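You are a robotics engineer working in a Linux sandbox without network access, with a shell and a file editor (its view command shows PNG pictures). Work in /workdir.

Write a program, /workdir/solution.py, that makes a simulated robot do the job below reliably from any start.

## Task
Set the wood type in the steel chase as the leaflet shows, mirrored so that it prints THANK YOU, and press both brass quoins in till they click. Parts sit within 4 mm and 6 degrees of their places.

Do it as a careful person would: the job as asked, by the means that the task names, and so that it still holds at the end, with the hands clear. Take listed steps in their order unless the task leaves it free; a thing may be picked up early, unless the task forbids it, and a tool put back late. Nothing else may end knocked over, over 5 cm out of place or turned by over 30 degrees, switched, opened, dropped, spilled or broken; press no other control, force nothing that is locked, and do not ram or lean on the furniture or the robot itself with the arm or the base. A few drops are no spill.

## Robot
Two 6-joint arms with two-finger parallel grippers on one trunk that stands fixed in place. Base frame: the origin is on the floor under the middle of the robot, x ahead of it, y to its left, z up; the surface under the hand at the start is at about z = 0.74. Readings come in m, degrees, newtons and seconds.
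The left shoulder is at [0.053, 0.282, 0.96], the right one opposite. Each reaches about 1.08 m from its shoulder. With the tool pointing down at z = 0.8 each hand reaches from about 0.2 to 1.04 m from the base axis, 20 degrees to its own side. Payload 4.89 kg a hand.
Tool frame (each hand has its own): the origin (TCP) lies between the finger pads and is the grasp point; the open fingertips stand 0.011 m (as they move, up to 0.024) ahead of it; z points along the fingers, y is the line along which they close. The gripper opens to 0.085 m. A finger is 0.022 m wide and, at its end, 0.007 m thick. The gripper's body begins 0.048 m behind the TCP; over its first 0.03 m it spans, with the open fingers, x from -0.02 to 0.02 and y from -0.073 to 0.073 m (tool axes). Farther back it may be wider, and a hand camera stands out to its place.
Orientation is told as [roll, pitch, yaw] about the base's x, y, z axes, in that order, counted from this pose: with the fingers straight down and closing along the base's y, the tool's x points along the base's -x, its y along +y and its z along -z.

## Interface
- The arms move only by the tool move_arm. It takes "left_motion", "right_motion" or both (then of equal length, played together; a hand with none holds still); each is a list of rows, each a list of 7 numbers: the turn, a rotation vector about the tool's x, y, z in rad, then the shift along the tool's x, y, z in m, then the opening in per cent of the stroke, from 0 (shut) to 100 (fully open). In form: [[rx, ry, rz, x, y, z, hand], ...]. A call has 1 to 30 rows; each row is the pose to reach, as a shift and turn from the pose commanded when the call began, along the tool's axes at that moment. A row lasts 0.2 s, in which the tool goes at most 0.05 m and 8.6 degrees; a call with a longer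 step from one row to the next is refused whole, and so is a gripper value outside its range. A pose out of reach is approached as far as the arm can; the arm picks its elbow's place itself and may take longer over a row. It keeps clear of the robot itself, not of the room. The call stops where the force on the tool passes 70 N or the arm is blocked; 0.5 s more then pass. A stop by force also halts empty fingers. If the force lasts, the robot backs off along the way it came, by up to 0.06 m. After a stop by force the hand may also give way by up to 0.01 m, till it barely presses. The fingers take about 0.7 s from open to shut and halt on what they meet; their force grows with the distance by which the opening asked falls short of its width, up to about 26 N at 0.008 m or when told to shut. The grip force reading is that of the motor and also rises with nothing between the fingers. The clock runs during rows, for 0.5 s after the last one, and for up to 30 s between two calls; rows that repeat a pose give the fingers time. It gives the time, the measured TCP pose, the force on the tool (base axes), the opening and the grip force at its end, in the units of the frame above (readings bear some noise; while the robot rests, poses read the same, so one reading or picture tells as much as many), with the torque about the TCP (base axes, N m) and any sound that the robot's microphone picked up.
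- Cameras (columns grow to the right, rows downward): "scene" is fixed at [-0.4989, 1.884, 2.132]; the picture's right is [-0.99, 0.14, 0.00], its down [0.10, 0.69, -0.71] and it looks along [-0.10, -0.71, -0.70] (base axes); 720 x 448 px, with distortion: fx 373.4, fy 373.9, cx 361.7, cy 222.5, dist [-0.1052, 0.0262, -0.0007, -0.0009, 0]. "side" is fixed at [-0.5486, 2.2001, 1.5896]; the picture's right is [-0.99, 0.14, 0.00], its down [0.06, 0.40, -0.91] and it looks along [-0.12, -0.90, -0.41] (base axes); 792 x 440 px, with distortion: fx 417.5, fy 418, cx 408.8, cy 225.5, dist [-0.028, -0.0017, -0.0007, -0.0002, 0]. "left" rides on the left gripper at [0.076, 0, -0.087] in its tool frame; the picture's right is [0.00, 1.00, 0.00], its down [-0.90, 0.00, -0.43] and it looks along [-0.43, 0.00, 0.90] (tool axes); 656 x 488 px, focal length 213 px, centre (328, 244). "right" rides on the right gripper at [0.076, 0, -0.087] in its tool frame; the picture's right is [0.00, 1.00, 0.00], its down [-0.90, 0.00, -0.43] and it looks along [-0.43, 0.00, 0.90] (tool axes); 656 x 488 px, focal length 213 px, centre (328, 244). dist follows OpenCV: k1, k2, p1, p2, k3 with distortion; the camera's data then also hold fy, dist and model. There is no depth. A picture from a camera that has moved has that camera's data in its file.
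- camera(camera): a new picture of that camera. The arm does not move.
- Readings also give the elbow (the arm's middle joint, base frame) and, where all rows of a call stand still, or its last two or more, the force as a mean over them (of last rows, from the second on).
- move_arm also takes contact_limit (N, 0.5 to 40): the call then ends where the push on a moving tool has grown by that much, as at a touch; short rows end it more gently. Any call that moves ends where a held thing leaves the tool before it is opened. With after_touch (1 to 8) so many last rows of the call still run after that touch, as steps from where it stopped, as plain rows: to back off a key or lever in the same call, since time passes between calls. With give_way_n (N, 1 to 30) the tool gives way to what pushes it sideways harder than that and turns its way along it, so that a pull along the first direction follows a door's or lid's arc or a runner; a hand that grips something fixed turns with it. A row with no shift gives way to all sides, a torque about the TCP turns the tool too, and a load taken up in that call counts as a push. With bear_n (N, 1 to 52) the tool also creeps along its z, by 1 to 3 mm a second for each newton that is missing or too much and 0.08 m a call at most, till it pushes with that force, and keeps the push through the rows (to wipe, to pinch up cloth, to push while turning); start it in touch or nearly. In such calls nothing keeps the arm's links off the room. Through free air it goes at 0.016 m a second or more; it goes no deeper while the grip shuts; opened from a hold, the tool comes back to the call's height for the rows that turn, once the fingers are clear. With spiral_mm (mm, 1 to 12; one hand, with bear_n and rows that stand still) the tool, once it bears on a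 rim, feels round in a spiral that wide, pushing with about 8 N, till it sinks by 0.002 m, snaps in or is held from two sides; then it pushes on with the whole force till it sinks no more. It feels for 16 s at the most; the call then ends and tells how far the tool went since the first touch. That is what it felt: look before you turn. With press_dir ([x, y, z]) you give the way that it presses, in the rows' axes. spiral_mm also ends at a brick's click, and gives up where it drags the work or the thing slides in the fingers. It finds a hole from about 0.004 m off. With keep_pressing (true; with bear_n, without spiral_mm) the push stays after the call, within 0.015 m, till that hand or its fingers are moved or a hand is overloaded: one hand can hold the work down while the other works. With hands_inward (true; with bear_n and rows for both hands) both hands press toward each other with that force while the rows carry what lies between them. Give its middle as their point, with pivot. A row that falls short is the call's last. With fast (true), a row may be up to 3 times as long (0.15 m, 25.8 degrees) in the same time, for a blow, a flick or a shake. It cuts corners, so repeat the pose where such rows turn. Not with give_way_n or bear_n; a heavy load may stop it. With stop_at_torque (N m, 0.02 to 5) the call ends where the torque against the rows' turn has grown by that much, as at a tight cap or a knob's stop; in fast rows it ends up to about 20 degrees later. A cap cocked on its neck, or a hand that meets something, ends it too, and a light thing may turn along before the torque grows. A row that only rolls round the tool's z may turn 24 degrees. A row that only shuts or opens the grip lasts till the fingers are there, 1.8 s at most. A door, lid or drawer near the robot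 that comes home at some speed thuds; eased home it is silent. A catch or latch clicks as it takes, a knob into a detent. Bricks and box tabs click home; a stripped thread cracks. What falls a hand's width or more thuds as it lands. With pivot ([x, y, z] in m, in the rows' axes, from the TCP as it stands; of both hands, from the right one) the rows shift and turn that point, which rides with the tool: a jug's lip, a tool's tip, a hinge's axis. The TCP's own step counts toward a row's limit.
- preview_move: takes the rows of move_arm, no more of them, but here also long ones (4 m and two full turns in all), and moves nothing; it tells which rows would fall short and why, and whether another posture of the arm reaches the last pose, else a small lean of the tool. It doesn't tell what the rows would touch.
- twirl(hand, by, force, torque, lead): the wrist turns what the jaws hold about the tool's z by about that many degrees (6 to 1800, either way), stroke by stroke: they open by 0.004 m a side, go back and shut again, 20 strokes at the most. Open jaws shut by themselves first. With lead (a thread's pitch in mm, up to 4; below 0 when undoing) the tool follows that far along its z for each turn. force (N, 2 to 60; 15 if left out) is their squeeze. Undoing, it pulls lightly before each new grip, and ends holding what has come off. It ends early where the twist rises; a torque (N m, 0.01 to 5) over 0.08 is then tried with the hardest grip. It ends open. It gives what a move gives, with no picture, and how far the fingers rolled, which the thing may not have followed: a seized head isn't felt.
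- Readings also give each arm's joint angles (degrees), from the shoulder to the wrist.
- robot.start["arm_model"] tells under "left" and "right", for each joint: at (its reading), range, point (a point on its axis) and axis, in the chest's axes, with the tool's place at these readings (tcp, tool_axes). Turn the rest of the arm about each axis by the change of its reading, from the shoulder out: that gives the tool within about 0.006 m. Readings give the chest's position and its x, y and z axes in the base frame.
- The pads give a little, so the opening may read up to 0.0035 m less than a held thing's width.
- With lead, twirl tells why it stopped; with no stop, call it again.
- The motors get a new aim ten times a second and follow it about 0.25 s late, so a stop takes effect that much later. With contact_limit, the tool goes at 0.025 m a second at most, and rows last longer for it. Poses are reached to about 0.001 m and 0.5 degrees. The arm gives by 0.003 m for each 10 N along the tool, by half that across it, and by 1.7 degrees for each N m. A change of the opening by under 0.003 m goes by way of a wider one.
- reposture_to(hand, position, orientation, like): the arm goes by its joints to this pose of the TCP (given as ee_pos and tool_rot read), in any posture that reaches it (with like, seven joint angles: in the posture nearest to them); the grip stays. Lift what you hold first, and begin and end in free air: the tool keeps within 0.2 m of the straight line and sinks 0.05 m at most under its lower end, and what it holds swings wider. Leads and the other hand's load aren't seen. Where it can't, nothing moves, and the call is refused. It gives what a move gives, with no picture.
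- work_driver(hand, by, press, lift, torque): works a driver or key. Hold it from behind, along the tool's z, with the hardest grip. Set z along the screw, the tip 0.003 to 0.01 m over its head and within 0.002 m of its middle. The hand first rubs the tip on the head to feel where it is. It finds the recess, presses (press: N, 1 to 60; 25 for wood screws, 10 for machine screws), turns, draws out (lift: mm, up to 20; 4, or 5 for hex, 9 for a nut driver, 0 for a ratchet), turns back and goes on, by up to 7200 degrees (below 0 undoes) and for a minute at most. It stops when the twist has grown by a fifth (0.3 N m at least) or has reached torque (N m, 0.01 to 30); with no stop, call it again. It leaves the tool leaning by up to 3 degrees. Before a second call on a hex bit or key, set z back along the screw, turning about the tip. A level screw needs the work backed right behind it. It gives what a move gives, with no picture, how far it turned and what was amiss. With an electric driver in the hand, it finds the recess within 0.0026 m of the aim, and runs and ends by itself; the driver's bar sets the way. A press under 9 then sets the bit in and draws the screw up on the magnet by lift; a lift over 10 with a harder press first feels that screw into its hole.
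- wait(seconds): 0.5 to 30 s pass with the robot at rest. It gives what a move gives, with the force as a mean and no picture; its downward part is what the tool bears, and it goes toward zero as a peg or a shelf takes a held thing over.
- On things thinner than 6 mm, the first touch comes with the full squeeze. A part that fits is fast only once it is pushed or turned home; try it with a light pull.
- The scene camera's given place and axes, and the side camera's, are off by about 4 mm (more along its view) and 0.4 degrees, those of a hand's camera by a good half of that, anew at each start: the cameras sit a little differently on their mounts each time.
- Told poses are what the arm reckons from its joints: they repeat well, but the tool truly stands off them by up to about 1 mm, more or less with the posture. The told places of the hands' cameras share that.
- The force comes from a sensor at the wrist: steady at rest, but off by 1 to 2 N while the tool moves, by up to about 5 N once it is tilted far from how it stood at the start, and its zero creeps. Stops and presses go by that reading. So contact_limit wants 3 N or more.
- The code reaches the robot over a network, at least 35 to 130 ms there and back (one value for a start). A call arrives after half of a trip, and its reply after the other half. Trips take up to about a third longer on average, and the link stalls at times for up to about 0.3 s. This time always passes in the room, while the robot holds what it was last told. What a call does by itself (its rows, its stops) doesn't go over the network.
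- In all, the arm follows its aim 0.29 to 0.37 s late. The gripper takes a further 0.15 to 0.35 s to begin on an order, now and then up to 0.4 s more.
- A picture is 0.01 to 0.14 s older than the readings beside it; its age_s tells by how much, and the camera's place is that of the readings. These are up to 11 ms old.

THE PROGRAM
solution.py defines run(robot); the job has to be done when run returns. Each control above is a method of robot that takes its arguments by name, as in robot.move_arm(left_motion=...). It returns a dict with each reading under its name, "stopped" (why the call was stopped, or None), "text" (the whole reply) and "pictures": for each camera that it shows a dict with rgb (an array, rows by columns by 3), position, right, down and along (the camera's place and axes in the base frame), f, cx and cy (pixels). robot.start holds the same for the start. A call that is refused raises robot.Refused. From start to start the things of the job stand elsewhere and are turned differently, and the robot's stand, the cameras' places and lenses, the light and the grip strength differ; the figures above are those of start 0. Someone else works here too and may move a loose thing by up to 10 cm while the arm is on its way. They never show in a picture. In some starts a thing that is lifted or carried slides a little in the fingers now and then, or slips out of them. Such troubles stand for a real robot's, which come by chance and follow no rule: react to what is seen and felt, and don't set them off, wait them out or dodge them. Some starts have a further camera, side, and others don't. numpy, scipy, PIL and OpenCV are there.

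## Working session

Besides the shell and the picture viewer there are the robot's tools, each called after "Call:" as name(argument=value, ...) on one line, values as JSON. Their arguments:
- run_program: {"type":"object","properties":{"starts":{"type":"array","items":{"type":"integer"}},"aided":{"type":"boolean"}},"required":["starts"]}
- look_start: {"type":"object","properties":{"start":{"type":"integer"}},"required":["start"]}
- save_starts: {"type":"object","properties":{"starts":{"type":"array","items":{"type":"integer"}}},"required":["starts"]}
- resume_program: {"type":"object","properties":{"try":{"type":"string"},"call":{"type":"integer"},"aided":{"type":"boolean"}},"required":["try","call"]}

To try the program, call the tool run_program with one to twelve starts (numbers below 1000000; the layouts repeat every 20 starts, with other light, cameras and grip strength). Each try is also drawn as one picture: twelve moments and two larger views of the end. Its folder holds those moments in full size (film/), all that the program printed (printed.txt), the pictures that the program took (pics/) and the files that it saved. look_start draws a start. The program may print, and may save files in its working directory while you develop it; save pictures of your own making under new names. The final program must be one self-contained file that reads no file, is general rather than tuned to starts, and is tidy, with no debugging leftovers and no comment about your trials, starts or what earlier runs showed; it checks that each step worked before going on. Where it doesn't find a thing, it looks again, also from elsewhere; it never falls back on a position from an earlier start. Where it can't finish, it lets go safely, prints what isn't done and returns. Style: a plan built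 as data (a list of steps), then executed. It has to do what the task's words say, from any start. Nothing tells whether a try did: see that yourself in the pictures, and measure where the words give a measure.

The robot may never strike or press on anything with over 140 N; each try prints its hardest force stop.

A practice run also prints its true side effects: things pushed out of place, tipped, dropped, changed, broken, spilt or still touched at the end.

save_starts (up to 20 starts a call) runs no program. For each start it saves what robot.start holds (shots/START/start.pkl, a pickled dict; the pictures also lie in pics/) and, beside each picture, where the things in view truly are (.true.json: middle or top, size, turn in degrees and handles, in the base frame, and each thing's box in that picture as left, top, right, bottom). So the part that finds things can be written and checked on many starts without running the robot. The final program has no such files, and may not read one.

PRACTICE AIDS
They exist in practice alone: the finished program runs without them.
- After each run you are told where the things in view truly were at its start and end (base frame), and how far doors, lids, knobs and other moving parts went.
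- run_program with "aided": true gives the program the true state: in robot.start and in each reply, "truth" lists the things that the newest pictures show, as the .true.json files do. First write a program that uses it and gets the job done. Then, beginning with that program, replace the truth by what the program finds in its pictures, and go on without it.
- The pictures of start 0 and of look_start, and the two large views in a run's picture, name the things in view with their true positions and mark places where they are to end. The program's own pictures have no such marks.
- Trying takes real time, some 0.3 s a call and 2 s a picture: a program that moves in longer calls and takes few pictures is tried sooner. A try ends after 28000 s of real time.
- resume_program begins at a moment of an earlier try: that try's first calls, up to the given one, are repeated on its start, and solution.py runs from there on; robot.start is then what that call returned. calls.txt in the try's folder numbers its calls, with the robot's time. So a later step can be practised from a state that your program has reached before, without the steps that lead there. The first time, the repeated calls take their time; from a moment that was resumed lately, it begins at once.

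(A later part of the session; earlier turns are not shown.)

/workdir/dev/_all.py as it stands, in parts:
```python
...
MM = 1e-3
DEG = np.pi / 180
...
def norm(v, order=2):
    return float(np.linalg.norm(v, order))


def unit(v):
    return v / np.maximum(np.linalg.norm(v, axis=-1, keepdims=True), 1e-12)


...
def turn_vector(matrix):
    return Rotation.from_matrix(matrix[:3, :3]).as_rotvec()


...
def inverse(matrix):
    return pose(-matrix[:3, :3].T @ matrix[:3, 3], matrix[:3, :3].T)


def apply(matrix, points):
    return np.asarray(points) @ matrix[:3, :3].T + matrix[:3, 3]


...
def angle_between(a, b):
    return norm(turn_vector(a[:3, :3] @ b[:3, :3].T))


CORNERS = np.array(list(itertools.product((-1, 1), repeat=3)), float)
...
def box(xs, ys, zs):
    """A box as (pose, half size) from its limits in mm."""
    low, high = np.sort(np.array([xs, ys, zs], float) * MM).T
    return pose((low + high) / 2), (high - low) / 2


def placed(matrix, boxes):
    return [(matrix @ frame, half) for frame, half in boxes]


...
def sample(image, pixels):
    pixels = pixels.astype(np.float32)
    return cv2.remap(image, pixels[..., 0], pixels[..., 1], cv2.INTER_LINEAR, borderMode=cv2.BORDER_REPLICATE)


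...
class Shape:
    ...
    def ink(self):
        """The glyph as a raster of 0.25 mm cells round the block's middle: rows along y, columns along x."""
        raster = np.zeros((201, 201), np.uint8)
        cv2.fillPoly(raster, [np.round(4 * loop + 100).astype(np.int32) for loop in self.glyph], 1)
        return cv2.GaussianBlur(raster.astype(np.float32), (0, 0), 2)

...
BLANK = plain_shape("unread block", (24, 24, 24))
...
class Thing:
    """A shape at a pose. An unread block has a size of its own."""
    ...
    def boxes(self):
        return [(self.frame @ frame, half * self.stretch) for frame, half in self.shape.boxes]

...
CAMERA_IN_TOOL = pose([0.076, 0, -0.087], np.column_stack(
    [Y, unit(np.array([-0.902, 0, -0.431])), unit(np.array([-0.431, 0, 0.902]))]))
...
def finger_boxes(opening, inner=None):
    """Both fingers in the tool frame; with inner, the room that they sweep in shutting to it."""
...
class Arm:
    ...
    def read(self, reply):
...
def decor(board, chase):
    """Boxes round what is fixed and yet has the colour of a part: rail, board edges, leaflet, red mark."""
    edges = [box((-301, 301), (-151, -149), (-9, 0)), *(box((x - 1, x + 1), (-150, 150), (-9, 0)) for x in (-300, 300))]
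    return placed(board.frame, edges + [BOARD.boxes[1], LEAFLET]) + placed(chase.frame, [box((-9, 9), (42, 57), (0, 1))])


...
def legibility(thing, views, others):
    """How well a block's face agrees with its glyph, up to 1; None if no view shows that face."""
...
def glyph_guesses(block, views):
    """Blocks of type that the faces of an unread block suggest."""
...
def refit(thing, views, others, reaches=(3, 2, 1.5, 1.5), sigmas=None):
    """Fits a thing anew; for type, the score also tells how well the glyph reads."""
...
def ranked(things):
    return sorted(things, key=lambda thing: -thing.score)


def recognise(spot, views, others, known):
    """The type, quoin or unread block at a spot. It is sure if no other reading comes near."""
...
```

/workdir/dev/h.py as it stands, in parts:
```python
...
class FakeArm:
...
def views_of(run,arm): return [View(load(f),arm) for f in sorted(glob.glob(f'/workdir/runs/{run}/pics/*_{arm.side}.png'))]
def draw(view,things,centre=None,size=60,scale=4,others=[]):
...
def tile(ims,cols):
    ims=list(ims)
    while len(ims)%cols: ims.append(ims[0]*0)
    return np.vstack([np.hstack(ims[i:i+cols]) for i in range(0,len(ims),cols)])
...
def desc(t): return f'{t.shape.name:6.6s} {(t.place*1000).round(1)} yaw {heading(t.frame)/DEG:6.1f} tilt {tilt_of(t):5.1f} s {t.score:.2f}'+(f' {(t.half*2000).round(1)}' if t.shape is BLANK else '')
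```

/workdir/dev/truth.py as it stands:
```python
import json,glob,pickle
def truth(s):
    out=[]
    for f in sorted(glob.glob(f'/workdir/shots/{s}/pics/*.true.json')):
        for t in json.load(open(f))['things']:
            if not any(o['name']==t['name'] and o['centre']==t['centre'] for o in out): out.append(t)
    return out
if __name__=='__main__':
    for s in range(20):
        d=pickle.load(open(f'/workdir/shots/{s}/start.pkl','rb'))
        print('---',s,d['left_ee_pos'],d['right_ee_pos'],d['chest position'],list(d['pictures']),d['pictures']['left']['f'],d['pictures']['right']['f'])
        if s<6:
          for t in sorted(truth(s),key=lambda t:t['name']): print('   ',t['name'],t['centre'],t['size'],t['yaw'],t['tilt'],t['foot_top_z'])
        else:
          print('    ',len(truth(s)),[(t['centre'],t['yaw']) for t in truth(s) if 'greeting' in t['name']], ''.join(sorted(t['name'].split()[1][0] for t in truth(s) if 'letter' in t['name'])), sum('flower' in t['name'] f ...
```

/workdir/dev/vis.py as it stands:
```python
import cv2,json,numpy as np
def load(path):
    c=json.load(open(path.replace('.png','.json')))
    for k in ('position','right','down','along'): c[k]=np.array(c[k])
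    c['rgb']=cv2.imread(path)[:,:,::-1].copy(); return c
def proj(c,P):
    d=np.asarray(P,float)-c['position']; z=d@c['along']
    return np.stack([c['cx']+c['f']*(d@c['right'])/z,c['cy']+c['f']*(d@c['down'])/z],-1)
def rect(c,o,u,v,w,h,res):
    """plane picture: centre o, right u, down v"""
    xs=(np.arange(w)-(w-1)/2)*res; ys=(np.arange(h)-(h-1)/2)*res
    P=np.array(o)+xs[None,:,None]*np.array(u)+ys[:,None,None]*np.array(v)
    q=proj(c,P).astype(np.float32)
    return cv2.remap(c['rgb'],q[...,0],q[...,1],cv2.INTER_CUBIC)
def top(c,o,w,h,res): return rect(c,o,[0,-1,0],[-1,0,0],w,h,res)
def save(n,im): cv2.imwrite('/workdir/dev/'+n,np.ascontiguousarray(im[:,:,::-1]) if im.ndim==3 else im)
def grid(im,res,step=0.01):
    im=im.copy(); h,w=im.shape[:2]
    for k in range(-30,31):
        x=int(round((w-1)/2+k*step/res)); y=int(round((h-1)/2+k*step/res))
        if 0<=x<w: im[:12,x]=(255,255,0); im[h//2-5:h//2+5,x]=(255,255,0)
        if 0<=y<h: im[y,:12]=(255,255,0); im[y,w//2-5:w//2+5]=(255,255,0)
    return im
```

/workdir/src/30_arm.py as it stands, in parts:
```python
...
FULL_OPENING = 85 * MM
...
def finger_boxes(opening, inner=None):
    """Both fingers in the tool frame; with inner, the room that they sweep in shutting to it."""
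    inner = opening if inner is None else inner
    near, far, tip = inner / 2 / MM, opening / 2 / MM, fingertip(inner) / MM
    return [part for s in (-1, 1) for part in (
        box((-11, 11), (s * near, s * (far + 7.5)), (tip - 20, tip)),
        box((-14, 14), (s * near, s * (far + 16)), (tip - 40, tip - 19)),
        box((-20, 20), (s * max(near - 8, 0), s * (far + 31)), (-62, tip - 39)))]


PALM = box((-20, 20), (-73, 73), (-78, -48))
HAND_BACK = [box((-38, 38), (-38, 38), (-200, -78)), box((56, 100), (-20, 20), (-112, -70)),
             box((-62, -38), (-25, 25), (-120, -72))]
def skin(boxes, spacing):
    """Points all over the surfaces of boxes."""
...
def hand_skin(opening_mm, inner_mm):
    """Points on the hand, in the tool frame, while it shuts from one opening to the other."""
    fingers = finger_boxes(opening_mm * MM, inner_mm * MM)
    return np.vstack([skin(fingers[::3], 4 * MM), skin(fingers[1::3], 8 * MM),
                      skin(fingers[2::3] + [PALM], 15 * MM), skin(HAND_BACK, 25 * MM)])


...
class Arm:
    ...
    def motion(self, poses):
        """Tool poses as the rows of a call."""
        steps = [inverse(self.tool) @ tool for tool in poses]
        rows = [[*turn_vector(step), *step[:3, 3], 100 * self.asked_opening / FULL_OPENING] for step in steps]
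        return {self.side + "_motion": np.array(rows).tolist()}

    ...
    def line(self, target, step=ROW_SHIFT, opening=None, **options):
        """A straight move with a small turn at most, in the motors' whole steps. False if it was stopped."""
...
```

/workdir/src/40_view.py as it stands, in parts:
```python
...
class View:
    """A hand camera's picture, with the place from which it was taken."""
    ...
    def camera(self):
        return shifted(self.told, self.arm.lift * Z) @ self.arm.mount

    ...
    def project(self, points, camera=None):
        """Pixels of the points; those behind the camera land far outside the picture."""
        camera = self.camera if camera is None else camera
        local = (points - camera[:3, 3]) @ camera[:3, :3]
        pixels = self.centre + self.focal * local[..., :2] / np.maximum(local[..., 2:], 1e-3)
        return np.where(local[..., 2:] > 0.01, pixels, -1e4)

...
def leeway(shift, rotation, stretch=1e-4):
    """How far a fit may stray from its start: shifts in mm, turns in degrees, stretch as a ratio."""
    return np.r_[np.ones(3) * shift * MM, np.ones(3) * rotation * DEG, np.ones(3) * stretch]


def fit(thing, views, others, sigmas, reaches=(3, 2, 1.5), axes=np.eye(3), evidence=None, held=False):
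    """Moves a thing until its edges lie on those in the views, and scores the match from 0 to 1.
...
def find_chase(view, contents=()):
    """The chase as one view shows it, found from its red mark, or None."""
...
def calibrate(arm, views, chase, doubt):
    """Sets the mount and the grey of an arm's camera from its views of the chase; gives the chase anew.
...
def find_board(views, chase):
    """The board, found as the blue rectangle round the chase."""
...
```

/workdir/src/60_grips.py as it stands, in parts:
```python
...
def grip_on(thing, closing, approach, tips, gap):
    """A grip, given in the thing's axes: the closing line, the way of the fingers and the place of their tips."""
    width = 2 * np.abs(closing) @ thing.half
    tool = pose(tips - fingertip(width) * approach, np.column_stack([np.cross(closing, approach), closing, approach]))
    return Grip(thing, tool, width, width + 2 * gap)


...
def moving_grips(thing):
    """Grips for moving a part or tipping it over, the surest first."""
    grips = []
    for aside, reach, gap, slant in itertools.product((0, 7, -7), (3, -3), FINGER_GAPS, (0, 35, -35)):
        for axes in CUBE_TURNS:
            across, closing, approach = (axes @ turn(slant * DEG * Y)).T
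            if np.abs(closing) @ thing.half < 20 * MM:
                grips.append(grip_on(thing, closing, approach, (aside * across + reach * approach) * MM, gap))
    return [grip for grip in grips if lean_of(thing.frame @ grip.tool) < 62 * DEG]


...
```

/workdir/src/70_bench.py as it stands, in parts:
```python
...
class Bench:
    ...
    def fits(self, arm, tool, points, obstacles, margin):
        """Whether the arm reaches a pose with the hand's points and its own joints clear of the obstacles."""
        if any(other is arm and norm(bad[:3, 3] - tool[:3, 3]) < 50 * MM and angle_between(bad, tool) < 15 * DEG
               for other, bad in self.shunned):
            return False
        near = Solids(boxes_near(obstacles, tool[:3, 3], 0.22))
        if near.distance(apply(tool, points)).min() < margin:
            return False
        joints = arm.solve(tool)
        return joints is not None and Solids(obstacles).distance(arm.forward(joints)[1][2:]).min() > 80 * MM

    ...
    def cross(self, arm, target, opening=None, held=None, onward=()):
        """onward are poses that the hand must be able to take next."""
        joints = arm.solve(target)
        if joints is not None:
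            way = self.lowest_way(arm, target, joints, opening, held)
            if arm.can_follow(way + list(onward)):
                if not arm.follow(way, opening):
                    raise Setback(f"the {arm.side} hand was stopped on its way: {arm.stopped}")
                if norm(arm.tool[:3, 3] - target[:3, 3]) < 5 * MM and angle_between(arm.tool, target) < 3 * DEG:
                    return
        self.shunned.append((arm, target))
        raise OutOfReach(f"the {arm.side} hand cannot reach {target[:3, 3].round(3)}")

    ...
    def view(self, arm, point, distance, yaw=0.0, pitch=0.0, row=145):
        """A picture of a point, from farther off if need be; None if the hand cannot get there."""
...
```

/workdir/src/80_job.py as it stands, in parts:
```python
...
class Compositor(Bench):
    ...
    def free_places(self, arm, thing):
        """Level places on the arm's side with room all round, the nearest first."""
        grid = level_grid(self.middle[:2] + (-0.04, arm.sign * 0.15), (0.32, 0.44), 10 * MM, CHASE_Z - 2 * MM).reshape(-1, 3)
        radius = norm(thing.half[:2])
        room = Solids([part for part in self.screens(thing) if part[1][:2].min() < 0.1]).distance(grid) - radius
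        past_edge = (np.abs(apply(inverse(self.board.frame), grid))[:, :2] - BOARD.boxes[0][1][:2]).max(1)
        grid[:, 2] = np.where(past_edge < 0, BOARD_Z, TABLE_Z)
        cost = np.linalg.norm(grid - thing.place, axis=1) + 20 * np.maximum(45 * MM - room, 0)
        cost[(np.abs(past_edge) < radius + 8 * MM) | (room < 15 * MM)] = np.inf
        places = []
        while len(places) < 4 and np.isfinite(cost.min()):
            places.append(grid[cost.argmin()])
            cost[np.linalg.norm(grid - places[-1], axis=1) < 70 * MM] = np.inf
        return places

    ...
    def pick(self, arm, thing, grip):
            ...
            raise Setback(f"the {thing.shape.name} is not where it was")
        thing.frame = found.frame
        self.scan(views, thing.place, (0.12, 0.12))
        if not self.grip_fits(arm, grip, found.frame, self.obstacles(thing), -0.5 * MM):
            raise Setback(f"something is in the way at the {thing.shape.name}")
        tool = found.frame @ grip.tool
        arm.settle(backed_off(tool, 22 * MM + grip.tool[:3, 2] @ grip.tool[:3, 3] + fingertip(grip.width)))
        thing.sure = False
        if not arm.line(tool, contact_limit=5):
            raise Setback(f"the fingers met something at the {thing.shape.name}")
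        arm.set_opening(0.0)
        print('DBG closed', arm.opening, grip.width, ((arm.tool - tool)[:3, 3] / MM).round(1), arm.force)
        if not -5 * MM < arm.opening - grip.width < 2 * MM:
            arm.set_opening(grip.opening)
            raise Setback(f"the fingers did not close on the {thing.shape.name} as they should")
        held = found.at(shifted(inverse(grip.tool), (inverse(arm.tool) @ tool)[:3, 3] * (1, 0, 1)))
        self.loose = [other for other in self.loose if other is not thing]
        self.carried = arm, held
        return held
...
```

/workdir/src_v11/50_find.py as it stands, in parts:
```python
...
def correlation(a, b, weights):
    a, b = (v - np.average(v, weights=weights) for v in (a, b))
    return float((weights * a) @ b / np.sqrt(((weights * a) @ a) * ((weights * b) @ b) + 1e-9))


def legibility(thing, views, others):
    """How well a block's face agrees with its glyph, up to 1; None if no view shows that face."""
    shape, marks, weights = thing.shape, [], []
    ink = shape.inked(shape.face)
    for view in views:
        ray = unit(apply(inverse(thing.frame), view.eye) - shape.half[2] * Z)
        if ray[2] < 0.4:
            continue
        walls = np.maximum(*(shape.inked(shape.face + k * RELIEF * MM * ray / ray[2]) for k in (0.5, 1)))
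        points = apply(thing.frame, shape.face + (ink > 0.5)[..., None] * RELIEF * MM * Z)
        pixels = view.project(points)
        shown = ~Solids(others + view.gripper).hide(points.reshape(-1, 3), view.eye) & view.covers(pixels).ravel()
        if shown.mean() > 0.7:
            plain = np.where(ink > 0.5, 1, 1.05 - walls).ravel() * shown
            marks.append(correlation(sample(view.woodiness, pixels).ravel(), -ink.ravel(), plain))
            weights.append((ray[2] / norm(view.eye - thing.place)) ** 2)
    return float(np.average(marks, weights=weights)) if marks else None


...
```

```bash
cd /workdir && python - <<'EOF'
from PIL import Image
import json
fs=['runs/013_start9/pics/268_left.png','runs/013_start9/pics/272_left.png']
im=Image.new('RGB',(1312,488))
for i,f in enumerate(fs): im.paste(Image.open(f),(656*i,0)); print(open(f.replace('png','json')).read())
im.save('dev/tmp.png')
EOF
grep -v -E "^DBG (chase|held|found [^Tu]|preview)" runs/013_start8/printed.txt | cut -c1-330 | sed -n 32,62p; ls dev/*.py dev/*.md notes* 2>/dev/null | tr '\n' ' '
```

```text
{"position": [0.71, 0.0226, 0.9476], "right": [-0.994, 0.11, -0.0056], "down": [0.0971, 0.8996, 0.4258], "along": [0.0518, 0.4227, -0.9048], "f": 212.9, "cx": 328.0, "cy": 244.0, "age_s": 0.124}
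{"position": [0.7039, -0.052, 0.9137], "right": [-0.9939, 0.1098, 0.0094], "down": [0.1031, 0.8968, 0.4302], "along": [0.0388, 0.4285, -0.9028], "f": 212.9, "cx": 328.0, "cy": 244.0, "age_s": 0.135}
DBG found T      [ 590.9 -322.6  751. ] yaw  -87.1 tilt  90.0 s 0.67 True
DBG plan T      [ 590.9 -322.6  751. ] yaw  -87.1 tilt  90.0 s 0.67 True right [[0.0, 0.0, -1.0, 0.021], [-0.0, 1.0, 0.0, 0.0], [1.0, 0.0, 0.0, 0.0], [0.0, 0.0, 0.0, 1.0]] 0.04199997767370222 [[0.0, -1.0, 0.0, 0.589], [0.0, 0.0, -1.0, -0.329], [1.0, 0.0, 0.0, 0.751], [0.0, 0.0, 0.0, 1.0]]
DBG pick T      [ 590.7 -322.4  751. ] yaw -146.9 tilt  90.0 s 0.74 True [-0.2  0.2  0.1]
DBG closed 0.03 0.02999997767370222 [ 0.5 -0.2 -0.1] [-0.3  0.1  1. ]
DBG found T      [ 588.2 -328.9  751. ] yaw -107.5 tilt  90.0 s 0.72 False
DBG plan T      [ 588.2 -328.9  751. ] yaw -107.5 tilt  90.0 s 0.72 True right [[0.0, 0.0, -1.0, 0.021], [1.0, 0.0, 0.0, 0.0], [0.0, -1.0, 0.0, 0.0], [0.0, 0.0, 0.0, 1.0]] 0.0319999909026253 [[0.0, -1.0, 0.0, 0.589], [0.0, 0.0, -1.0, -0.329], [1.0, 0.0, 0.0, 0.751], [0.0, 0.0, 0.0, 1.0]]
DBG pick T      [ 588.8 -328.4  751. ] yaw    6.7 tilt  90.0 s 0.88 True [0.6 0.4 0. ]
DBG closed 0.023 0.019999990902625296 [-0.1  0.2 -0.4] [-0.9 -0.3  0.5]
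Setback at 'set the T': the fingers did not close on the T as they should
DBG STEP set the T
DBG found unread [ 588.7 -325.9  750.6] yaw   -1.6 tilt   0.0 s 0.78 False
DBG found unread [ 588.7 -326.4  749.6] yaw   -0.6 tilt   0.0 s 0.80 False
DBG found T      [ 588.7 -326.2  751. ] yaw   52.8 tilt  90.0 s 0.66 True
DBG plan T      [ 588.7 -326.2  751. ] yaw   52.8 tilt  90.0 s 0.66 True right [[0.0, 0.0, -1.0, 0.021], [1.0, 0.0, 0.0, 0.0], [0.0, -1.0, 0.0, 0.0], [0.0, 0.0, 0.0, 1.0]] 0.03199999550511269 [[0.0, -1.0, 0.0, 0.589], [0.0, 0.0, -1.0, -0.328], [1.0, 0.0, 0.0, 0.751], [0.0, 0.0, 0.0, 1.0]]
DBG pick T      [ 588.8 -326.2  751. ] yaw   72.0 tilt  90.0 s 0.89 True [0.1 0.  0.1]
DBG closed 0.023 0.019999995505112694 [ 0.6 -0.4 -0.2] [-0.4  0.1 -0.4]
Setback at 'set the T': the fingers did not close on the T as they should
DBG STEP set the T
DBG found unread [ 588.9 -324.5  750.7] yaw   -1.4 tilt   0.0 s 0.74 False
DBG found unread [ 588.8 -324.8  749.5] yaw   -0.4 tilt   0.0 s 0.82 False
DBG found T      [ 588.8 -324.6  751. ] yaw   33.6 tilt  90.0 s 0.64 True
DBG plan T      [ 588.8 -324.6  751. ] yaw   33.6 tilt  90.0 s 0.64 True right [[0.0, 0.0, -1.0, 0.021], [1.0, 0.0, 0.0, 0.0], [0.0, -1.0, 0.0, 0.0], [0.0, 0.0, 0.0, 1.0]] 0.03199999864264113 [[0.0, -1.0, 0.0, 0.589], [0.0, 0.0, -1.0, -0.328], [1.0, 0.0, 0.0, 0.751], [0.0, 0.0, 0.0, 1.0]]
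DBG pick T      [ 589.1 -324.3  751. ] yaw   45.1 tilt  90.0 s 0.83 True [0.3 0.2 0.1]
DBG closed 0.023 0.01999999864264113 [-0.6 -0.6  0.7] [-0.6  0.3  0.9]
Setback at 'set the T': the fingers did not close on the T as they should
DBG STEP set the T
DBG found unread [ 588.6 -322.7  750.8] yaw   -0.7 tilt   0.0 s 0.75 False
DBG found unread [ 588.7 -322.9  750.1] yaw   -0.5 tilt   0.0 s 0.78 False
DBG found T      [ 588.7 -322.8  750.9] yaw   36.9 tilt  90.0 s 0.69 True
DBG plan T      [ 588.7 -322.8  750.9] yaw   36.9 tilt  90.0 s 0.69 True right [[0.0, 0.0, -1.0, 0.021], [-0.0, 1.0, 0.0, 0.0], [1.0, 0.0, 0.0, 0.0], [0.0, 0.0, 0.0, 1.0]] 0.04199998141007605 [[0.0, -1.0, 0.0, 0.589], [0.0, 0.0, -1.0, -0.328], [1.0, 0.0, 0.0, 0.751], [0.0, 0.0, 0.0, 1.0]]
DBG pick T      [ 588.5 -322.6  751. ] yaw  134.2 tilt  90.0 s 0.67 True [-0.2  0.2  0.1]
dev/_all.py dev/cal_explore.py dev/glyphs_explore.py dev/h.py dev/lib0.py dev/lib1.py dev/m1.py dev/measure.py dev/measure2.py dev/mont.py dev/t_blue.py dev/t_cache.py dev/t_cal.py dev/t_dims.py dev/t_full.py dev/t_rec.py dev/t_sol.py dev/t_wall.py dev/t_wide.py dev/truth.py dev/vis.py dev/warm_explore.py 
```

View /workdir/dev/tmp.png

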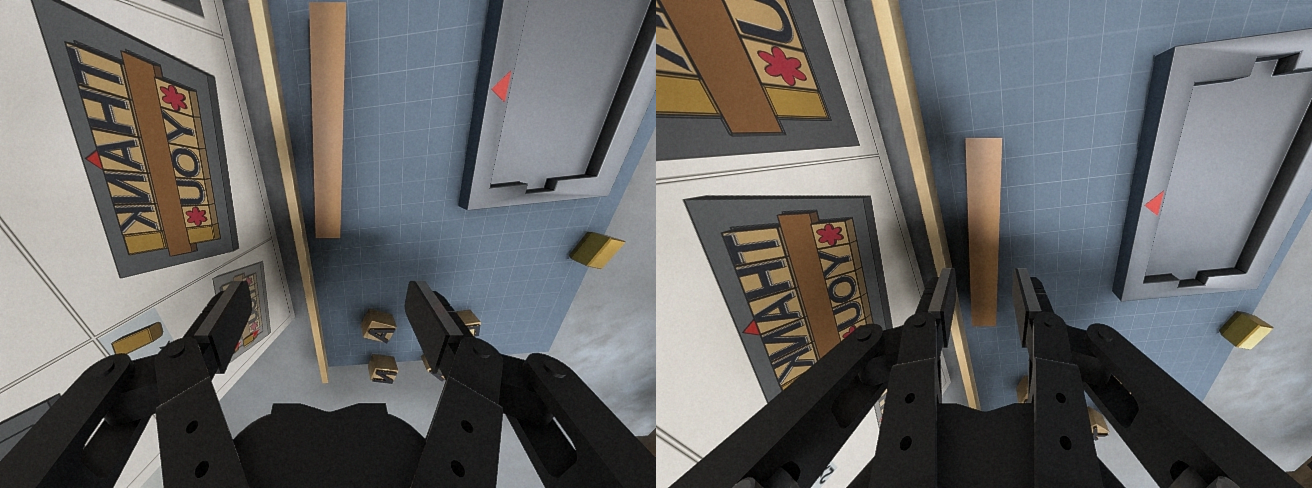

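```bash
cd /workdir && cat > solution.py <<'EOF'
import numpy as np
def run(robot):
    def show(r): print(r['left_ee_pos'], r['left_tool_rot'], r['left_gripper_width'], r['left_contact_force'], r['left_ft_torque'], r['stopped'])
    show(robot.start)
    g = 34 / 85 * 100
    r = robot.move_arm(left_motion=[[0,0,0,0,0,0.002*k,g] for k in range(1,15)], contact_limit=5); show(r)
    r = robot.move_arm(left_motion=[[0,0,0,0,0,0,g]]*3); show(r)
    robot.camera(camera='left')
    # probe the rail's top and its front
    def go(d, g, **k):
        global cur
        r = robot.move_arm(left_motion=[[0,0,0,*(np.array(d)*i/n),g] for n in [max(1,int(np.linalg.norm(d)/0.004))] for i in range(1,n+1)], **k); show(r); return r
    go([0,0,-0.03], g)
    for dy in (0.002,0.002,0.002):
        go([0,dy,0], g)
        go([0,0,0.034], g, contact_limit=5)
        go([0,0,-0.03], g)
EOF
cat > dev/t_rail.py <<'EOF'
exec(open('/workdir/dev/h.py').read())
A=FakeArm('left'); vs=views_of('013_start9',A)
c=find_chase(vs[1]); c=calibrate(A,vs[2:11],c,0.3*MM); b=find_board(vs[2:11],c); print(desc(c),desc(b))
ims=[]
for f,op in (('268',0.085),('272',0.034)):
    A.opening=op
    v=View(load(f'/workdir/runs/013_start9/pics/{f}_left.png'),A)
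    im=draw(v,[],scale=2)
    for fr,h in [b.boxes[1]]+placed(v.told@inverse(CAMERA_IN_TOOL),finger_boxes(op)):
        P=apply(fr,CORNERS*h)
        for i in range(8):
            for j in range(i):
                if np.abs(CORNERS[i]-CORNERS[j]).sum()==2:
                    q=v.project(np.linspace(P[i],P[j],200))
                    for p in q[(np.abs(q)<2000).all(1)]: cv2.circle(im,tuple(np.round(p*2+0.5).astype(int)),0,(0,255,0),-1)
    ims.append(im[:800,300:1000])
save(np.hstack(ims),'tmp.png')
EOF
python dev/t_rail.py
```

```text
chase  [539.    0.4 764.2] yaw  -90.2 tilt   0.0 s 1.00 board  [598.9   0.1 748.9] yaw  -90.1 tilt   0.0 s 0.48Traceback (most recent call last):
  File "/workdir/dev/t_rail.py", line 17, in <module>
    save(np.hstack(ims),'tmp.png')
    ~~~~^^^^^^^^^^^^^^^^^^^^^^^^^^
  File "/workdir/dev/vis.py", line 16, in save
    def save(n,im): cv2.imwrite('/workdir/dev/'+n,np.ascontiguousarray(im[:,:,::-1]) if im.ndim==3 else im)
                                ~~~~~~~~~~~~~~~^~
numpy._core._exceptions._UFuncNoLoopError: ufunc 'add' did not contain a loop with signature matching types (dtype('<U13'), dtype('uint8')) -> None
```

Call:
resume_program(try="013_start9", call=242)

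```text
start 9: the program ran to its end; ended at 274 s after 13 calls; force stops 0; side effects: none; picture: runs/014_start9/film.png
truly, at the start (base frame, m): spacing bar middle [0.711, 0.022, 0.758], turned -96.0 degrees; letter t block middle [0.427, -0.165, 0.751], turned -168.0 degrees; letter h block middle [0.509, -0.331, 0.752], turned 71.0 degrees; letter a block middle [0.674, 0.218, 0.761], turned -114.0 degrees; letter n block middle [0.669, 0.294, 0.761], turned 74.0 degrees; letter k block middle [0.598, 0.293, 0.761], turned 41.0 degrees; flower type block middle [0.636, -0.293, 0.761], turned 94.0 degrees; letter y block middle [0.531, 0.314, 0.756], turned -74.0 degrees; letter o block middle [0.334, 0.138, 0.752], turned -4.0 degrees; letter u block middle [0.578, -0.312, 0.757], turned 56.0 degrees; flower type block middle [0.699, -0.145, 0.761], turned -18.0 degrees; brass quoin middle [0.467, 0.141, 0.759], turned -18.0 degrees; brass quoin middle [0.594, -0.137, 0.759], turned 85.0 degrees; letter l block middle [0.579, 0.225, 0.761], turned -85.0 degrees; steel chase middle [0.539, 0.0, 0.756], turned -90.0 degrees; greeting work board middle [0.599, 0.0, 0.755], turned -90.0 degrees
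truly, at the end (base frame, m): spacing bar middle [0.711, 0.022, 0.758], turned -96.0 degrees; letter t block middle [0.427, -0.165, 0.751], turned -168.0 degrees; letter h block middle [0.509, -0.331, 0.752], turned 71.0 degrees; letter a block middle [0.674, 0.218, 0.761], turned -114.0 degrees; letter n block middle [0.669, 0.294, 0.761], turned 74.0 degrees; letter k block middle [0.598, 0.293, 0.761], turned 41.0 degrees; flower type block middle [0.636, -0.293, 0.761], turned 94.0 degrees; letter y block middle [0.531, 0.314, 0.756], turned -74.0 degrees; letter o block middle [0.334, 0.138, 0.752], turned -4.0 degrees; letter u block middle [0.579, -0.311, 0.757], turned 58.0 degrees; flower type block middle [0.699, -0.145, 0.761], turned -18.0 degrees; brass quoin middle [0.467, 0.141, 0.759], turned -18.0 degrees; brass quoin middle [0.594, -0.137, 0.759], turned 85.0 degrees; greeting work board middle [0.599, 0.0, 0.755], turned -90.0 degrees; greeting leaflet middle [0.868, -0.001, 0.873], turned -90.0 degrees; steel chase middle [0.539, 0.0, 0.756], turned -90.0 degrees
[0.7112, 0.023, 0.8033] [0.1, 0.0, 83.8] 0.0341 [0.3, 0.5, 0.9] [-0.06, 0.03, -0.01] None
[0.7108, 0.0226, 0.7856] [0.0, 0.0, 83.8] 0.0341 [0.3, 0.6, 0.8] [-0.09, 0.02, -0.01] stopped in row 12 (left hand): the force on the tool changed by as much as was asked; the commanded pose now lies on the row's line, as far along as the tool got
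[0.7115, 0.0227, 0.7858] [0.1, 0.0, 83.8] 0.0341 [-2.0, 1.2, 1.1] [-0.16, 0.04, 0.0] None
[0.7112, 0.023, 0.8156] [0.1, 0.0, 83.8] 0.0341 [0.3, 0.6, 0.6] [-0.06, 0.03, -0.01] None
[0.7094, 0.0232, 0.8154] [0.0, 0.0, 83.8] 0.0341 [0.3, -0.2, 0.5] [0.04, 0.03, -0.01] None
[0.7092, 0.0231, 0.7807] [0.1, 0.0, 83.8] 0.0341 [-0.2, 0.4, 1.2] [-0.06, -0.05, 0.0] None
[0.71, 0.0231, 0.8111] [0.0, 0.0, 83.8] 0.0341 [0.0, 0.6, 0.3] [-0.1, -0.03, -0.02] None
[0.7079, 0.0233, 0.8112] [0.0, 0.0, 83.8] 0.0341 [-0.1, 0.5, 0.9] [-0.07, -0.02, -0.02] None
[0.7078, 0.0233, 0.7773] [0.1, 0.0, 83.8] 0.0341 [0.1, 0.9, 1.5] [-0.12, 0.0, 0.01] None
[0.7074, 0.0236, 0.8067] [0.1, 0.0, 83.8] 0.0341 [0.0, 0.7, 0.5] [-0.1, -0.02, -0.01] None
[0.7055, 0.0239, 0.8071] [0.0, 0.0, 83.8] 0.0341 [0.4, 0.9, 0.9] [-0.12, 0.03, -0.01] None
[0.7057, 0.0238, 0.7732] [0.1, 0.0, 83.8] 0.0341 [0.2, 0.8, 0.6] [-0.11, 0.01, -0.01] None
[0.706, 0.0236, 0.8034] [0.1, 0.0, 83.8] 0.0341 [0.0, 0.4, 0.5] [-0.06, -0.02, -0.02] None
```

```bash
cd /workdir && sed -i "s/save(np.hstack(ims),'tmp.png')/save('tmp.png',np.hstack(ims))/" dev/t_rail.py && python dev/t_rail.py
```

```text
chase  [539.    0.4 764.2] yaw  -90.2 tilt   0.0 s 1.00 board  [598.9   0.1 748.9] yaw  -90.1 tilt   0.0 s 0.48
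```

View /workdir/dev/tmp.png

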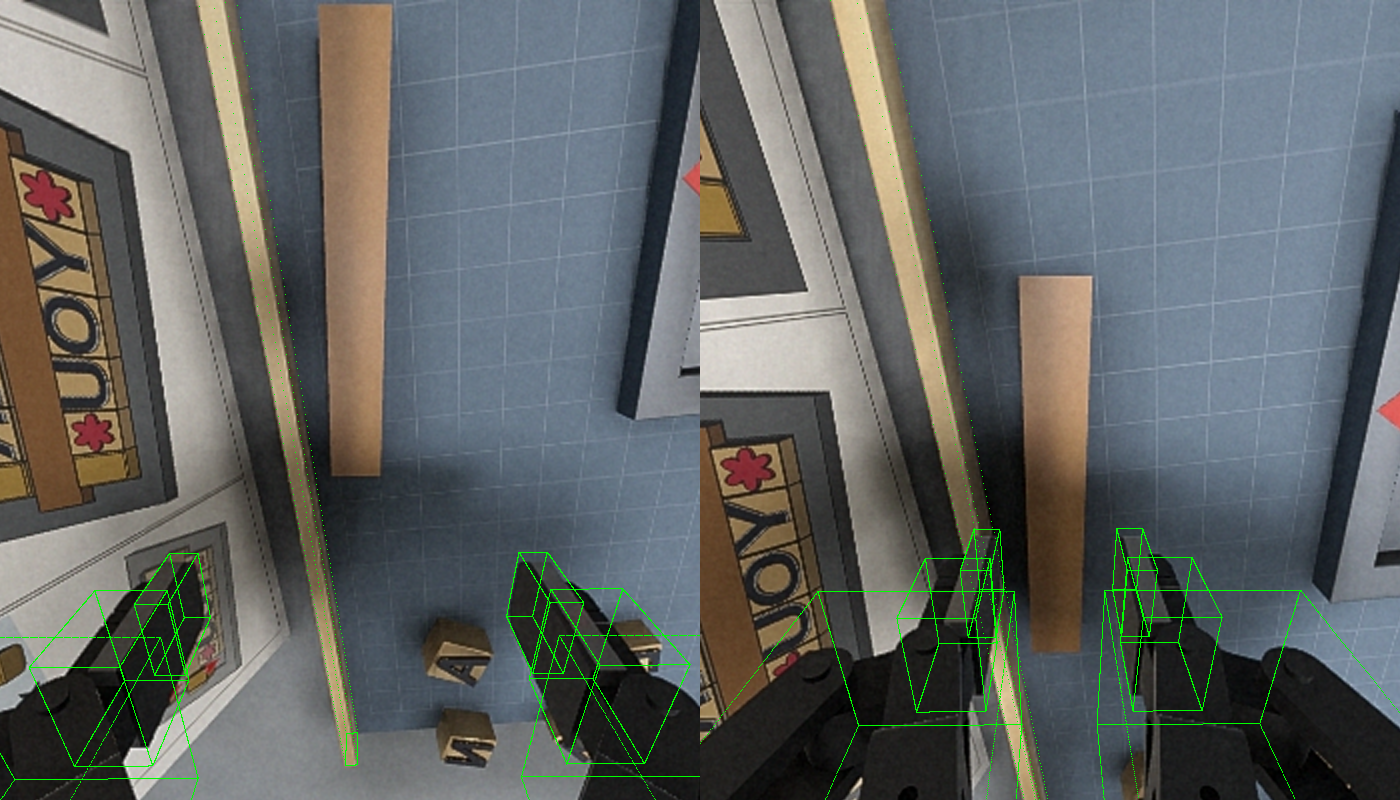

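```bash
cd /workdir && cat > solution.py <<'EOF'
import numpy as np
def run(robot):
    g = 34 / 85 * 100
    cur = [robot.start]
    def go(d, step=0.004, **k):
        n=max(1,int(np.linalg.norm(d)/step))
        cur[0] = robot.move_arm(left_motion=[[0,0,0,*(np.array(d)*i/n),g] for i in range(1,n+1)], **k); return cur[0]
    for x in (0.7165,0.7155,0.7145,0.7135,0.7125,0.7115,0.7105,0.7095,0.7085,0.7075):
        go([0,0,cur[0]['left_ee_pos'][2]-0.800])
        go([0,cur[0]['left_ee_pos'][0]-x,0])
        x0=cur[0]['left_ee_pos'][0]
        r=go([0,0,0.026],0.001, contact_limit=3)
        p=r['left_ee_pos']
        print('room', round((0.741-x0-0.0171)*1000,1), round((0.741-p[0]-0.0171)*1000,1), 'depth', round((0.771-p[2]+0.0234)*1000,1), r['left_contact_force'], bool(r['stopped']))
EOF
```

```text
(no output)
```

Call:
resume_program(try="013_start9", call=242)

```text
start 9: the program ran to its end; ended at 315 s after 30 calls; force stops 0; side effects: none; picture: runs/015_start9/film.png
truly, at the start (base frame, m): spacing bar middle [0.711, 0.022, 0.758], turned -96.0 degrees; letter t block middle [0.427, -0.165, 0.751], turned -168.0 degrees; letter h block middle [0.509, -0.331, 0.752], turned 71.0 degrees; letter a block middle [0.674, 0.218, 0.761], turned -114.0 degrees; letter n block middle [0.669, 0.294, 0.761], turned 74.0 degrees; letter k block middle [0.598, 0.293, 0.761], turned 41.0 degrees; flower type block middle [0.636, -0.293, 0.761], turned 94.0 degrees; letter y block middle [0.531, 0.314, 0.756], turned -74.0 degrees; letter o block middle [0.334, 0.138, 0.752], turned -4.0 degrees; letter u block middle [0.578, -0.312, 0.757], turned 56.0 degrees; flower type block middle [0.699, -0.145, 0.761], turned -18.0 degrees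; brass quoin middle [0.467, 0.141, 0.759], turned -18.0 degrees; brass quoin middle [0.594, -0.137, 0.759], turned 85.0 degrees; letter l block middle [0.579, 0.225, 0.761], turned -85.0 degrees; steel chase middle [0.539, 0.0, 0.756], turned -90.0 degrees; greeting work board middle [0.599, 0.0, 0.755], turned -90.0 degrees
truly, at the end (base frame, m): spacing bar middle [0.711, 0.022, 0.758], turned -96.0 degrees; letter t block middle [0.427, -0.165, 0.751], turned -168.0 degrees; letter h block middle [0.509, -0.331, 0.752], turned 71.0 degrees; letter a block middle [0.674, 0.218, 0.761], turned -114.0 degrees; letter n block middle [0.669, 0.294, 0.761], turned 74.0 degrees; letter k block middle [0.598, 0.293, 0.761], turned 41.0 degrees; flower type block middle [0.636, -0.293, 0.761], turned 94.0 degrees; letter y block middle [0.531, 0.314, 0.756], turned -75.0 degrees; letter o block middle [0.334, 0.138, 0.752], turned -4.0 degrees; letter u block middle [0.579, -0.311, 0.757], turned 58.0 degrees; flower type block middle [0.699, -0.145, 0.761], turned -18.0 degrees; brass quoin middle [0.467, 0.141, 0.759], turned -18.0 degrees; brass quoin middle [0.594, -0.137, 0.759], turned 85.0 degrees; greeting work board middle [0.599, 0.0, 0.755], turned -90.0 degrees; greeting leaflet middle [0.868, -0.001, 0.873], turned -90.0 degrees; steel chase middle [0.539, 0.0, 0.756], turned -90.0 degrees
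room 7.0 7.0 depth 1.4 [-0.2, 1.3, 1.8] True
room 8.3 8.1 depth 3.5 [-0.2, 0.6, 1.1] True
room 9.2 10.0 depth 6.5 [0.1, 0.8, 0.6] True
room 9.6 10.4 depth 6.6 [-0.2, 0.6, 1.2] True
room 11.2 11.2 depth 6.7 [0.1, 0.5, 1.8] True
room 12.0 12.8 depth 8.1 [0.2, 0.6, 1.0] True
room 13.4 13.3 depth 10.3 [-0.4, 1.0, 1.2] True
room 14.2 14.1 depth 20.3 [0.7, 0.5, 1.1] False
room 15.3 14.8 depth 20.0 [0.4, 0.8, 0.8] False
room 16.4 15.7 depth 20.7 [0.4, 0.3, 1.2] False
```

```bash
cd /workdir && python - <<'EOF'
def sub(path, old, new, count=1):
    s=open(path).read()
    assert old in s, (path, old)
    open(path,'w').write(s.replace(old,new,count))
p='src/30_arm.py'
sub(p,'''        box((-11, 11), (s * near, s * (far + 7.5)), (tip - 20, tip)),
''','''        box((-11, 11), (s * near, s * (far + 7.5)), (tip - 20, tip)),
        box((-9, 9), (s * near, s * (far + 13)), (tip - 20, tip - 6)),
''')
sub(p,'''    return np.vstack([skin(fingers[::3], 4 * MM), skin(fingers[1::3], 8 * MM),
                      skin(fingers[2::3] + [PALM], 15 * MM), skin(HAND_BACK, 25 * MM)])''','''    return np.vstack([skin(fingers[::4] + fingers[1::4], 4.5 * MM), skin(fingers[2::4], 8 * MM),
                      skin(fingers[3::4] + [PALM], 15 * MM), skin(HAND_BACK, 25 * MM)])''')
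sub(p,'''        steps = [inverse(self.tool) @ tool for tool in poses]
        rows = [[*turn_vector(step), *step[:3, 3], 100 * self.asked_opening / FULL_OPENING] for step in steps]
''','''        rows, last = [], np.zeros(3)
        for step in (inverse(self.tool) @ tool for tool in poses):
            short = turn_vector(step)
            last = min((short, short - 2 * np.pi * unit(short)), key=lambda vector: norm(vector - last))
            rows.append([*last, *step[:3, 3], 100 * self.asked_opening / FULL_OPENING])
''')
p='src/60_grips.py'
sub(p,"    width = 2 * np.abs(closing) @ thing.half\n","    width = 2 * np.abs(closing) @ thing.boxes[0][1]\n")
sub(p,'''    grips = []
    for aside''','''    grips, middle = [], thing.shape.boxes[0][0][:3, 3]
    for aside''')
sub(p,'''                grips.append(grip_on(thing, closing, approach, (aside * across + reach * approach) * MM, gap))''',
'''                tips = middle + (aside * across + reach * approach) * MM
                grips.append(grip_on(thing, closing, approach, tips, gap))''')
p='src/70_bench.py'
sub(p,'''        if any(other is arm and norm(bad[:3, 3] - tool[:3, 3]) < 50 * MM and angle_between(bad, tool) < 15 * DEG
               for other, bad in self.shunned):''','''        if any(other is arm and norm(bad[:3, 3] - tool[:3, 3]) < radius and angle_between(bad, tool) < 15 * DEG
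               for other, bad, radius in self.shunned):''')
sub(p,"self.shunned.append((arm, target))","self.shunned.append((arm, target, 50 * MM))")
p='src/80_job.py'
sub(p,'''        if not arm.line(tool, contact_limit=5):
''','''        if not arm.line(tool, contact_limit=5):
            self.shunned.append((arm, tool, 8 * MM))
''')
sub(p,"np.abs(past_edge) < radius + 8 * MM","np.abs(past_edge) < radius + 25 * MM")
EOF
cat >> dev/h.py <<'EOF'
def session(run):
    """calibrated fake arms, chase, board of a run; views by picture number"""
    arms={}; allv=[]; c=None
    for side in ('left','right'):
        A=arms[side]=FakeArm(side)
        fs=sorted(glob.glob(f'/workdir/runs/{run}/pics/*_{side}.png'),key=lambda f:int(os.path.basename(f).split('_')[0]))
        vs=[View(load(f),A) for f in fs[1:11 if side=='left' else 10]]
        if c is None: c=find_chase(vs.pop(0))
        c=calibrate(A,vs,c,0.3*MM); allv+=vs
    b=find_board(allv,c)
    files={int(os.path.basename(f).split('_')[0]):f for f in glob.glob(f'/workdir/runs/{run}/pics/*.png') if 'left' in f or 'right' in f}
    def get(n,opening=0.085):
        A=arms['left' if 'left' in files[n] else 'right']; A.opening=opening
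        return View(load(files[n]),A)
    return c,b,sorted(files),get,files
def near_pics(files,point,dist=0.2):
    out=[]
    for n in sorted(files):
        d=json.load(open(files[n].replace('.png','.json')))
        r=np.array(point)-d['position']
        if np.linalg.norm(r)<dist and unit(r)@d['along']>0.85: out.append(n)
    return out
EOF
cat > dev/t1.py <<'EOF'
exec(open('/workdir/dev/h.py').read())
c,b,ns,get,files=session('013_start8')
P=np.array([.591,-.325,.751])
print(near_pics(files,P)[:40])
ids=near_pics(files,P,0.175)[:5]; print(ids)
vs=[get(n) for n in ids]
others=c.boxes+b.boxes; known=decor(b,c)
t=recognise(P+(0,0,.005),vs,others,known); print(desc(t))
best=ranked(refit(g,vs,others) for g in ranked(glyph_guesses(t if t.shape is BLANK else Thing(BLANK,t.frame,t.half/BLANK.half),vs))[:8])
for g in best: print(desc(g), legibility(g,vs,others), [round(fit(g,[v],others,leeway(.01,.01),(1.5,)).score,2) for v in vs])
save('tmp.png',tile([draw(v,[],P,70,4) for v in vs]+[draw(v,[best[0]],P,70,4,others) for v in vs],5))
EOF
python dev/t1.py
```

```text
[350, 353, 356, 359, 362, 366, 369, 383, 386, 389, 392, 395, 511, 514, 518, 521, 524, 527, 530, 548, 551, 554, 557, 568, 571, 575, 578, 660, 663, 666, 669, 673, 676, 687, 691, 694, 697, 808, 811, 814]
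[350, 353, 356, 359, 362]
T      [ 591.1 -324.8  750.9] yaw -111.8 tilt  90.0 s 0.68
T      [ 591.2 -324.8  750.4] yaw  -96.8 tilt  90.4 s 0.68 0.6161319017410278 [0.82, 0.75, 0.76, 0.73, 0.65]
flower [ 585.9 -325.   746.1] yaw    2.2 tilt  90.2 s 0.53 0.6368128657341002 [0.39, 0.33, 0.55, 0.54, 0.42]
L      [ 596.6 -325.   751.2] yaw  -47.6 tilt  91.3 s 0.52 0.7094939947128296 [0.29, 0.3, 0.32, 0.4, 0.39]
flower [ 586.5 -324.7  746.3] yaw -177.7 tilt  91.3 s 0.51 0.5791571736335754 [0.4, 0.35, 0.56, 0.54, 0.46]
L      [ 596.5 -325.1  747.2] yaw  122.5 tilt  91.6 s 0.50 0.7754515409469604 [0.13, 0.3, 0.21, 0.06, 0.33]
L      [ 586.8 -330.8  751.2] yaw  -85.2 tilt  90.4 s 0.44 0.67864990234375 [0.12, 0.18, 0.24, 0.04, 0.48]
L      [ 602.9 -328.   752.5] yaw    6.0 tilt   3.3 s 0.39 0.5936743050194929 [0.21, 0.2, 0.08, 0.3, 0.1]
L      [ 596.  -318.   751.5] yaw   94.8 tilt   2.8 s 0.38 0.620254056950305 [0.14, 0.08, 0.08, 0.12, 0.23]
```

View /workdir/dev/tmp.png

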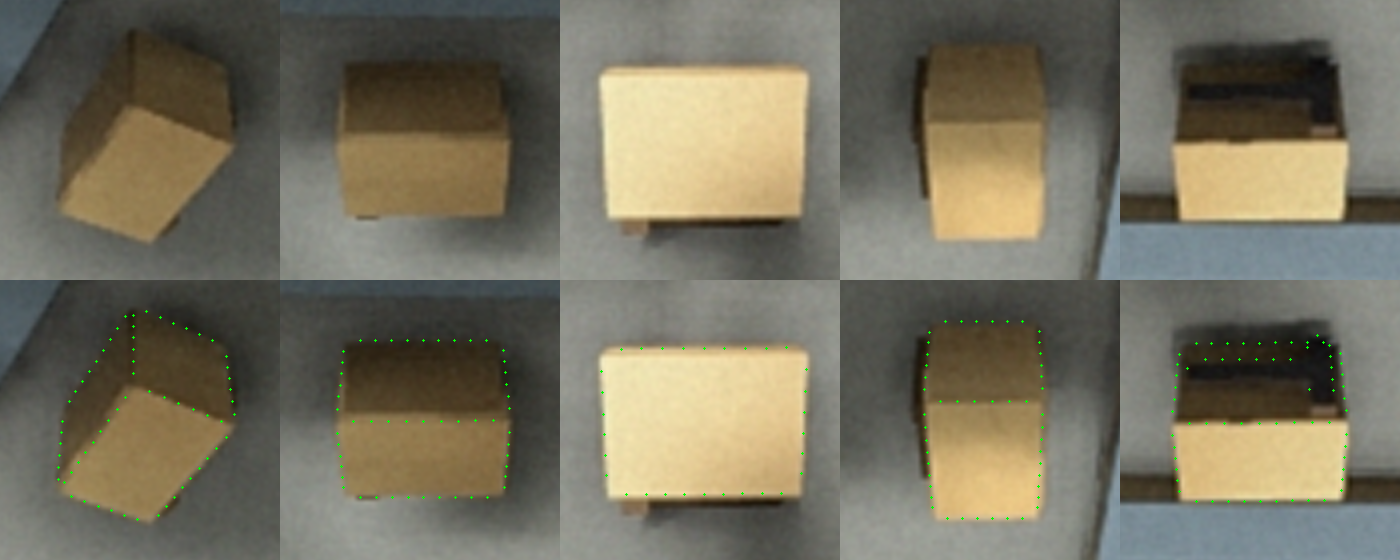

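```bash
cd /workdir && cat dev/t_rec.py && python - <<'EOF'
s=open('src/50_find.py').read()
old="            marks.append(correlation(sample(view.woodiness, pixels).ravel(), -ink.ravel(), plain))\n"
new="""            wood = sample(view.woodiness, pixels).ravel()
            marks.append(correlation(np.minimum(wood, np.percentile(wood, 80)), -ink.ravel(), plain))
"""
assert old in s
open('src/50_find.py','w').write(s.replace(old,new))
EOF
python dev/t1.py; timeout 500 python dev/t_rec.py 1 2 2>&1 | tail -40
```

```text
from h import *
def nearest(s,p):
    t=min(truth(s),key=lambda t:norm(np.array(t['centre'])-p)); return t
for s in map(int,sys.argv[1:]):
    V,c,b=setup(s); t0=time.time()
    known=decor(b,c); others=c.boxes+b.boxes[1:]
    g=level_grid((0.51,c.place[1]),(0.45,0.9),2*MM,0.755)
    bar=find_bar(V,others,known,g); t=nearest(s,bar.place); print(s,desc(bar),'|',t['centre'],t['yaw'],t['tilt'],round(time.time()-t0,1))
    known=known+bar.boxes; others=others+bar.boxes
    f=cv2.GaussianBlur(fullness(V,known,g),(0,0),2.5)
    while f.max()>0.5:
        k=np.unravel_index(f.argmax(),f.shape); spot=g[k]; m=f.max(); t0=time.time()
        vs=best_views(V,spot,6)
        best=recognise(spot,vs,others,known)
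        t=nearest(s,spot); cen=best.place+(best.frame[:3,2]*0.0015 if best.shape.glyph else 0)
        ok=best.sure and best.shape.name.lower() in t['name'].split() and norm(cen-t['centre'])<0.002 and abs(tilt_of(best)-t['tilt'])<2.5 and (t['tilt']>80 or abs((heading(best.frame)/DEG-t['yaw']+2)%(180 if best.shape.either_way else 360)-2)<2)
        print(f'{m:.2f} {len(vs)}',desc(best),best.sure,'|',t['name'][:8],((cen-t['centre'])*1000).round(1),t['yaw'],t['tilt'],round(yellowness(best,vs),2)) if not ok or best.score<0.72 else print(best.shape.name,round(yellowness(best,vs),2),end='; ')
        f[(Solids(best.boxes).distance(g.reshape(-1,3)).reshape(f.shape)<0.006)|(np.linalg.norm(g-spot,axis=2)<0.012)]=0
        known=known+best.boxes; others=others+best.boxes
    print()
[350, 353, 356, 359, 362, 366, 369, 383, 386, 389, 392, 395, 511, 514, 518, 521, 524, 527, 530, 548, 551, 554, 557, 568, 571, 575, 578, 660, 663, 666, 669, 673, 676, 687, 691, 694, 697, 808, 811, 814]
[350, 353, 356, 359, 362]
T      [ 591.1 -324.8  750.9] yaw -111.8 tilt  90.0 s 0.76
T      [ 591.2 -324.8  750.4] yaw  -96.8 tilt  90.4 s 0.76 0.7882891893386841 [0.82, 0.75, 0.76, 0.73, 0.65]
L      [ 596.6 -325.   751.2] yaw  -47.6 tilt  91.3 s 0.58 0.8309345841407776 [0.29, 0.3, 0.32, 0.4, 0.39]
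flower [ 585.9 -325.   746.1] yaw    2.2 tilt  90.2 s 0.54 0.6588433384895325 [0.39, 0.33, 0.55, 0.54, 0.42]
flower [ 586.5 -324.7  746.3] yaw -177.7 tilt  91.3 s 0.52 0.5968664288520813 [0.4, 0.35, 0.56, 0.54, 0.46]
L      [ 596.5 -325.1  747.2] yaw  122.5 tilt  91.6 s 0.51 0.7861050367355347 [0.13, 0.3, 0.21, 0.06, 0.33]
L      [ 586.8 -330.8  751.2] yaw  -85.2 tilt  90.4 s 0.50 0.7993927001953125 [0.12, 0.18, 0.24, 0.04, 0.48]
L      [ 602.9 -328.   752.5] yaw    6.0 tilt   3.3 s 0.38 0.5918933060005476 [0.21, 0.2, 0.08, 0.3, 0.1]
L      [ 596.  -318.   751.5] yaw   94.8 tilt   2.8 s 0.38 0.6201468159926404 [0.14, 0.08, 0.08, 0.12, 0.23]
1 bar    [702.9 -55.4 757.9] yaw   80.4 tilt   0.0 s 0.82 | [0.703, -0.055, 0.758] -100.0 0 1.6
K 0.26; A 0.3; N 0.26; flower 0.32; 0.96 5 unread [415.4 -75.9 750.2] yaw    3.0 tilt   0.0 s 0.74 [20.6 30.3 19.7] False | flower t [1.4 0.1 0.2] 27.0 90 0.31
E 0.3; T 0.35; L 0.32; U 0.29; Y 0.31; 0.92 5 H      [ 486.5 -315.4  754.2] yaw   51.9 tilt  16.8 s 0.85 False | letter h [-0.5 -0.8 -0.4] 52.0 18 0.37
O 0.29; 0.91 6 quoin  [ 618.1 -332.7  747.9] yaw  114.5 tilt  90.0 s 0.68 True | brass qu [-0.9 -0.7 -0.1] 66.0 90 0.81
0.88 6 quoin  [ 553.9 -118.1  759.5] yaw -113.9 tilt   0.0 s 0.64 True | brass qu [-0.1 -0.1  0.5] -113.0 0 0.79

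2 bar    [598.6 303.6 757.6] yaw   18.6 tilt  14.1 s 0.72 | [0.6, 0.304, 0.757] 19.0 15 1.6
Y 0.3; A 0.34; T 0.33; O 0.31; K 0.3; N 0.28; E 0.29; 0.95 6 H      [ 721.5 -125.8  759. ] yaw  103.6 tilt   0.0 s 0.80 False | letter h [-1.5 -0.8 -0.5] 104.0 0 0.35
L 0.31; U 0.34; flower 0.28; flower 0.33; 0.86 2 quoin  [ 434.7 -306.   752.4] yaw -165.8 tilt   8.7 s 0.75 False | brass qu [-2.3  1.   2.4] 13.0 0 0.81
0.82 6 quoin  [713.3 289.4 759.5] yaw  146.7 tilt   0.0 s 0.67 True | brass qu [-0.7 -0.6  0.5] 146.0 0 0.7
```

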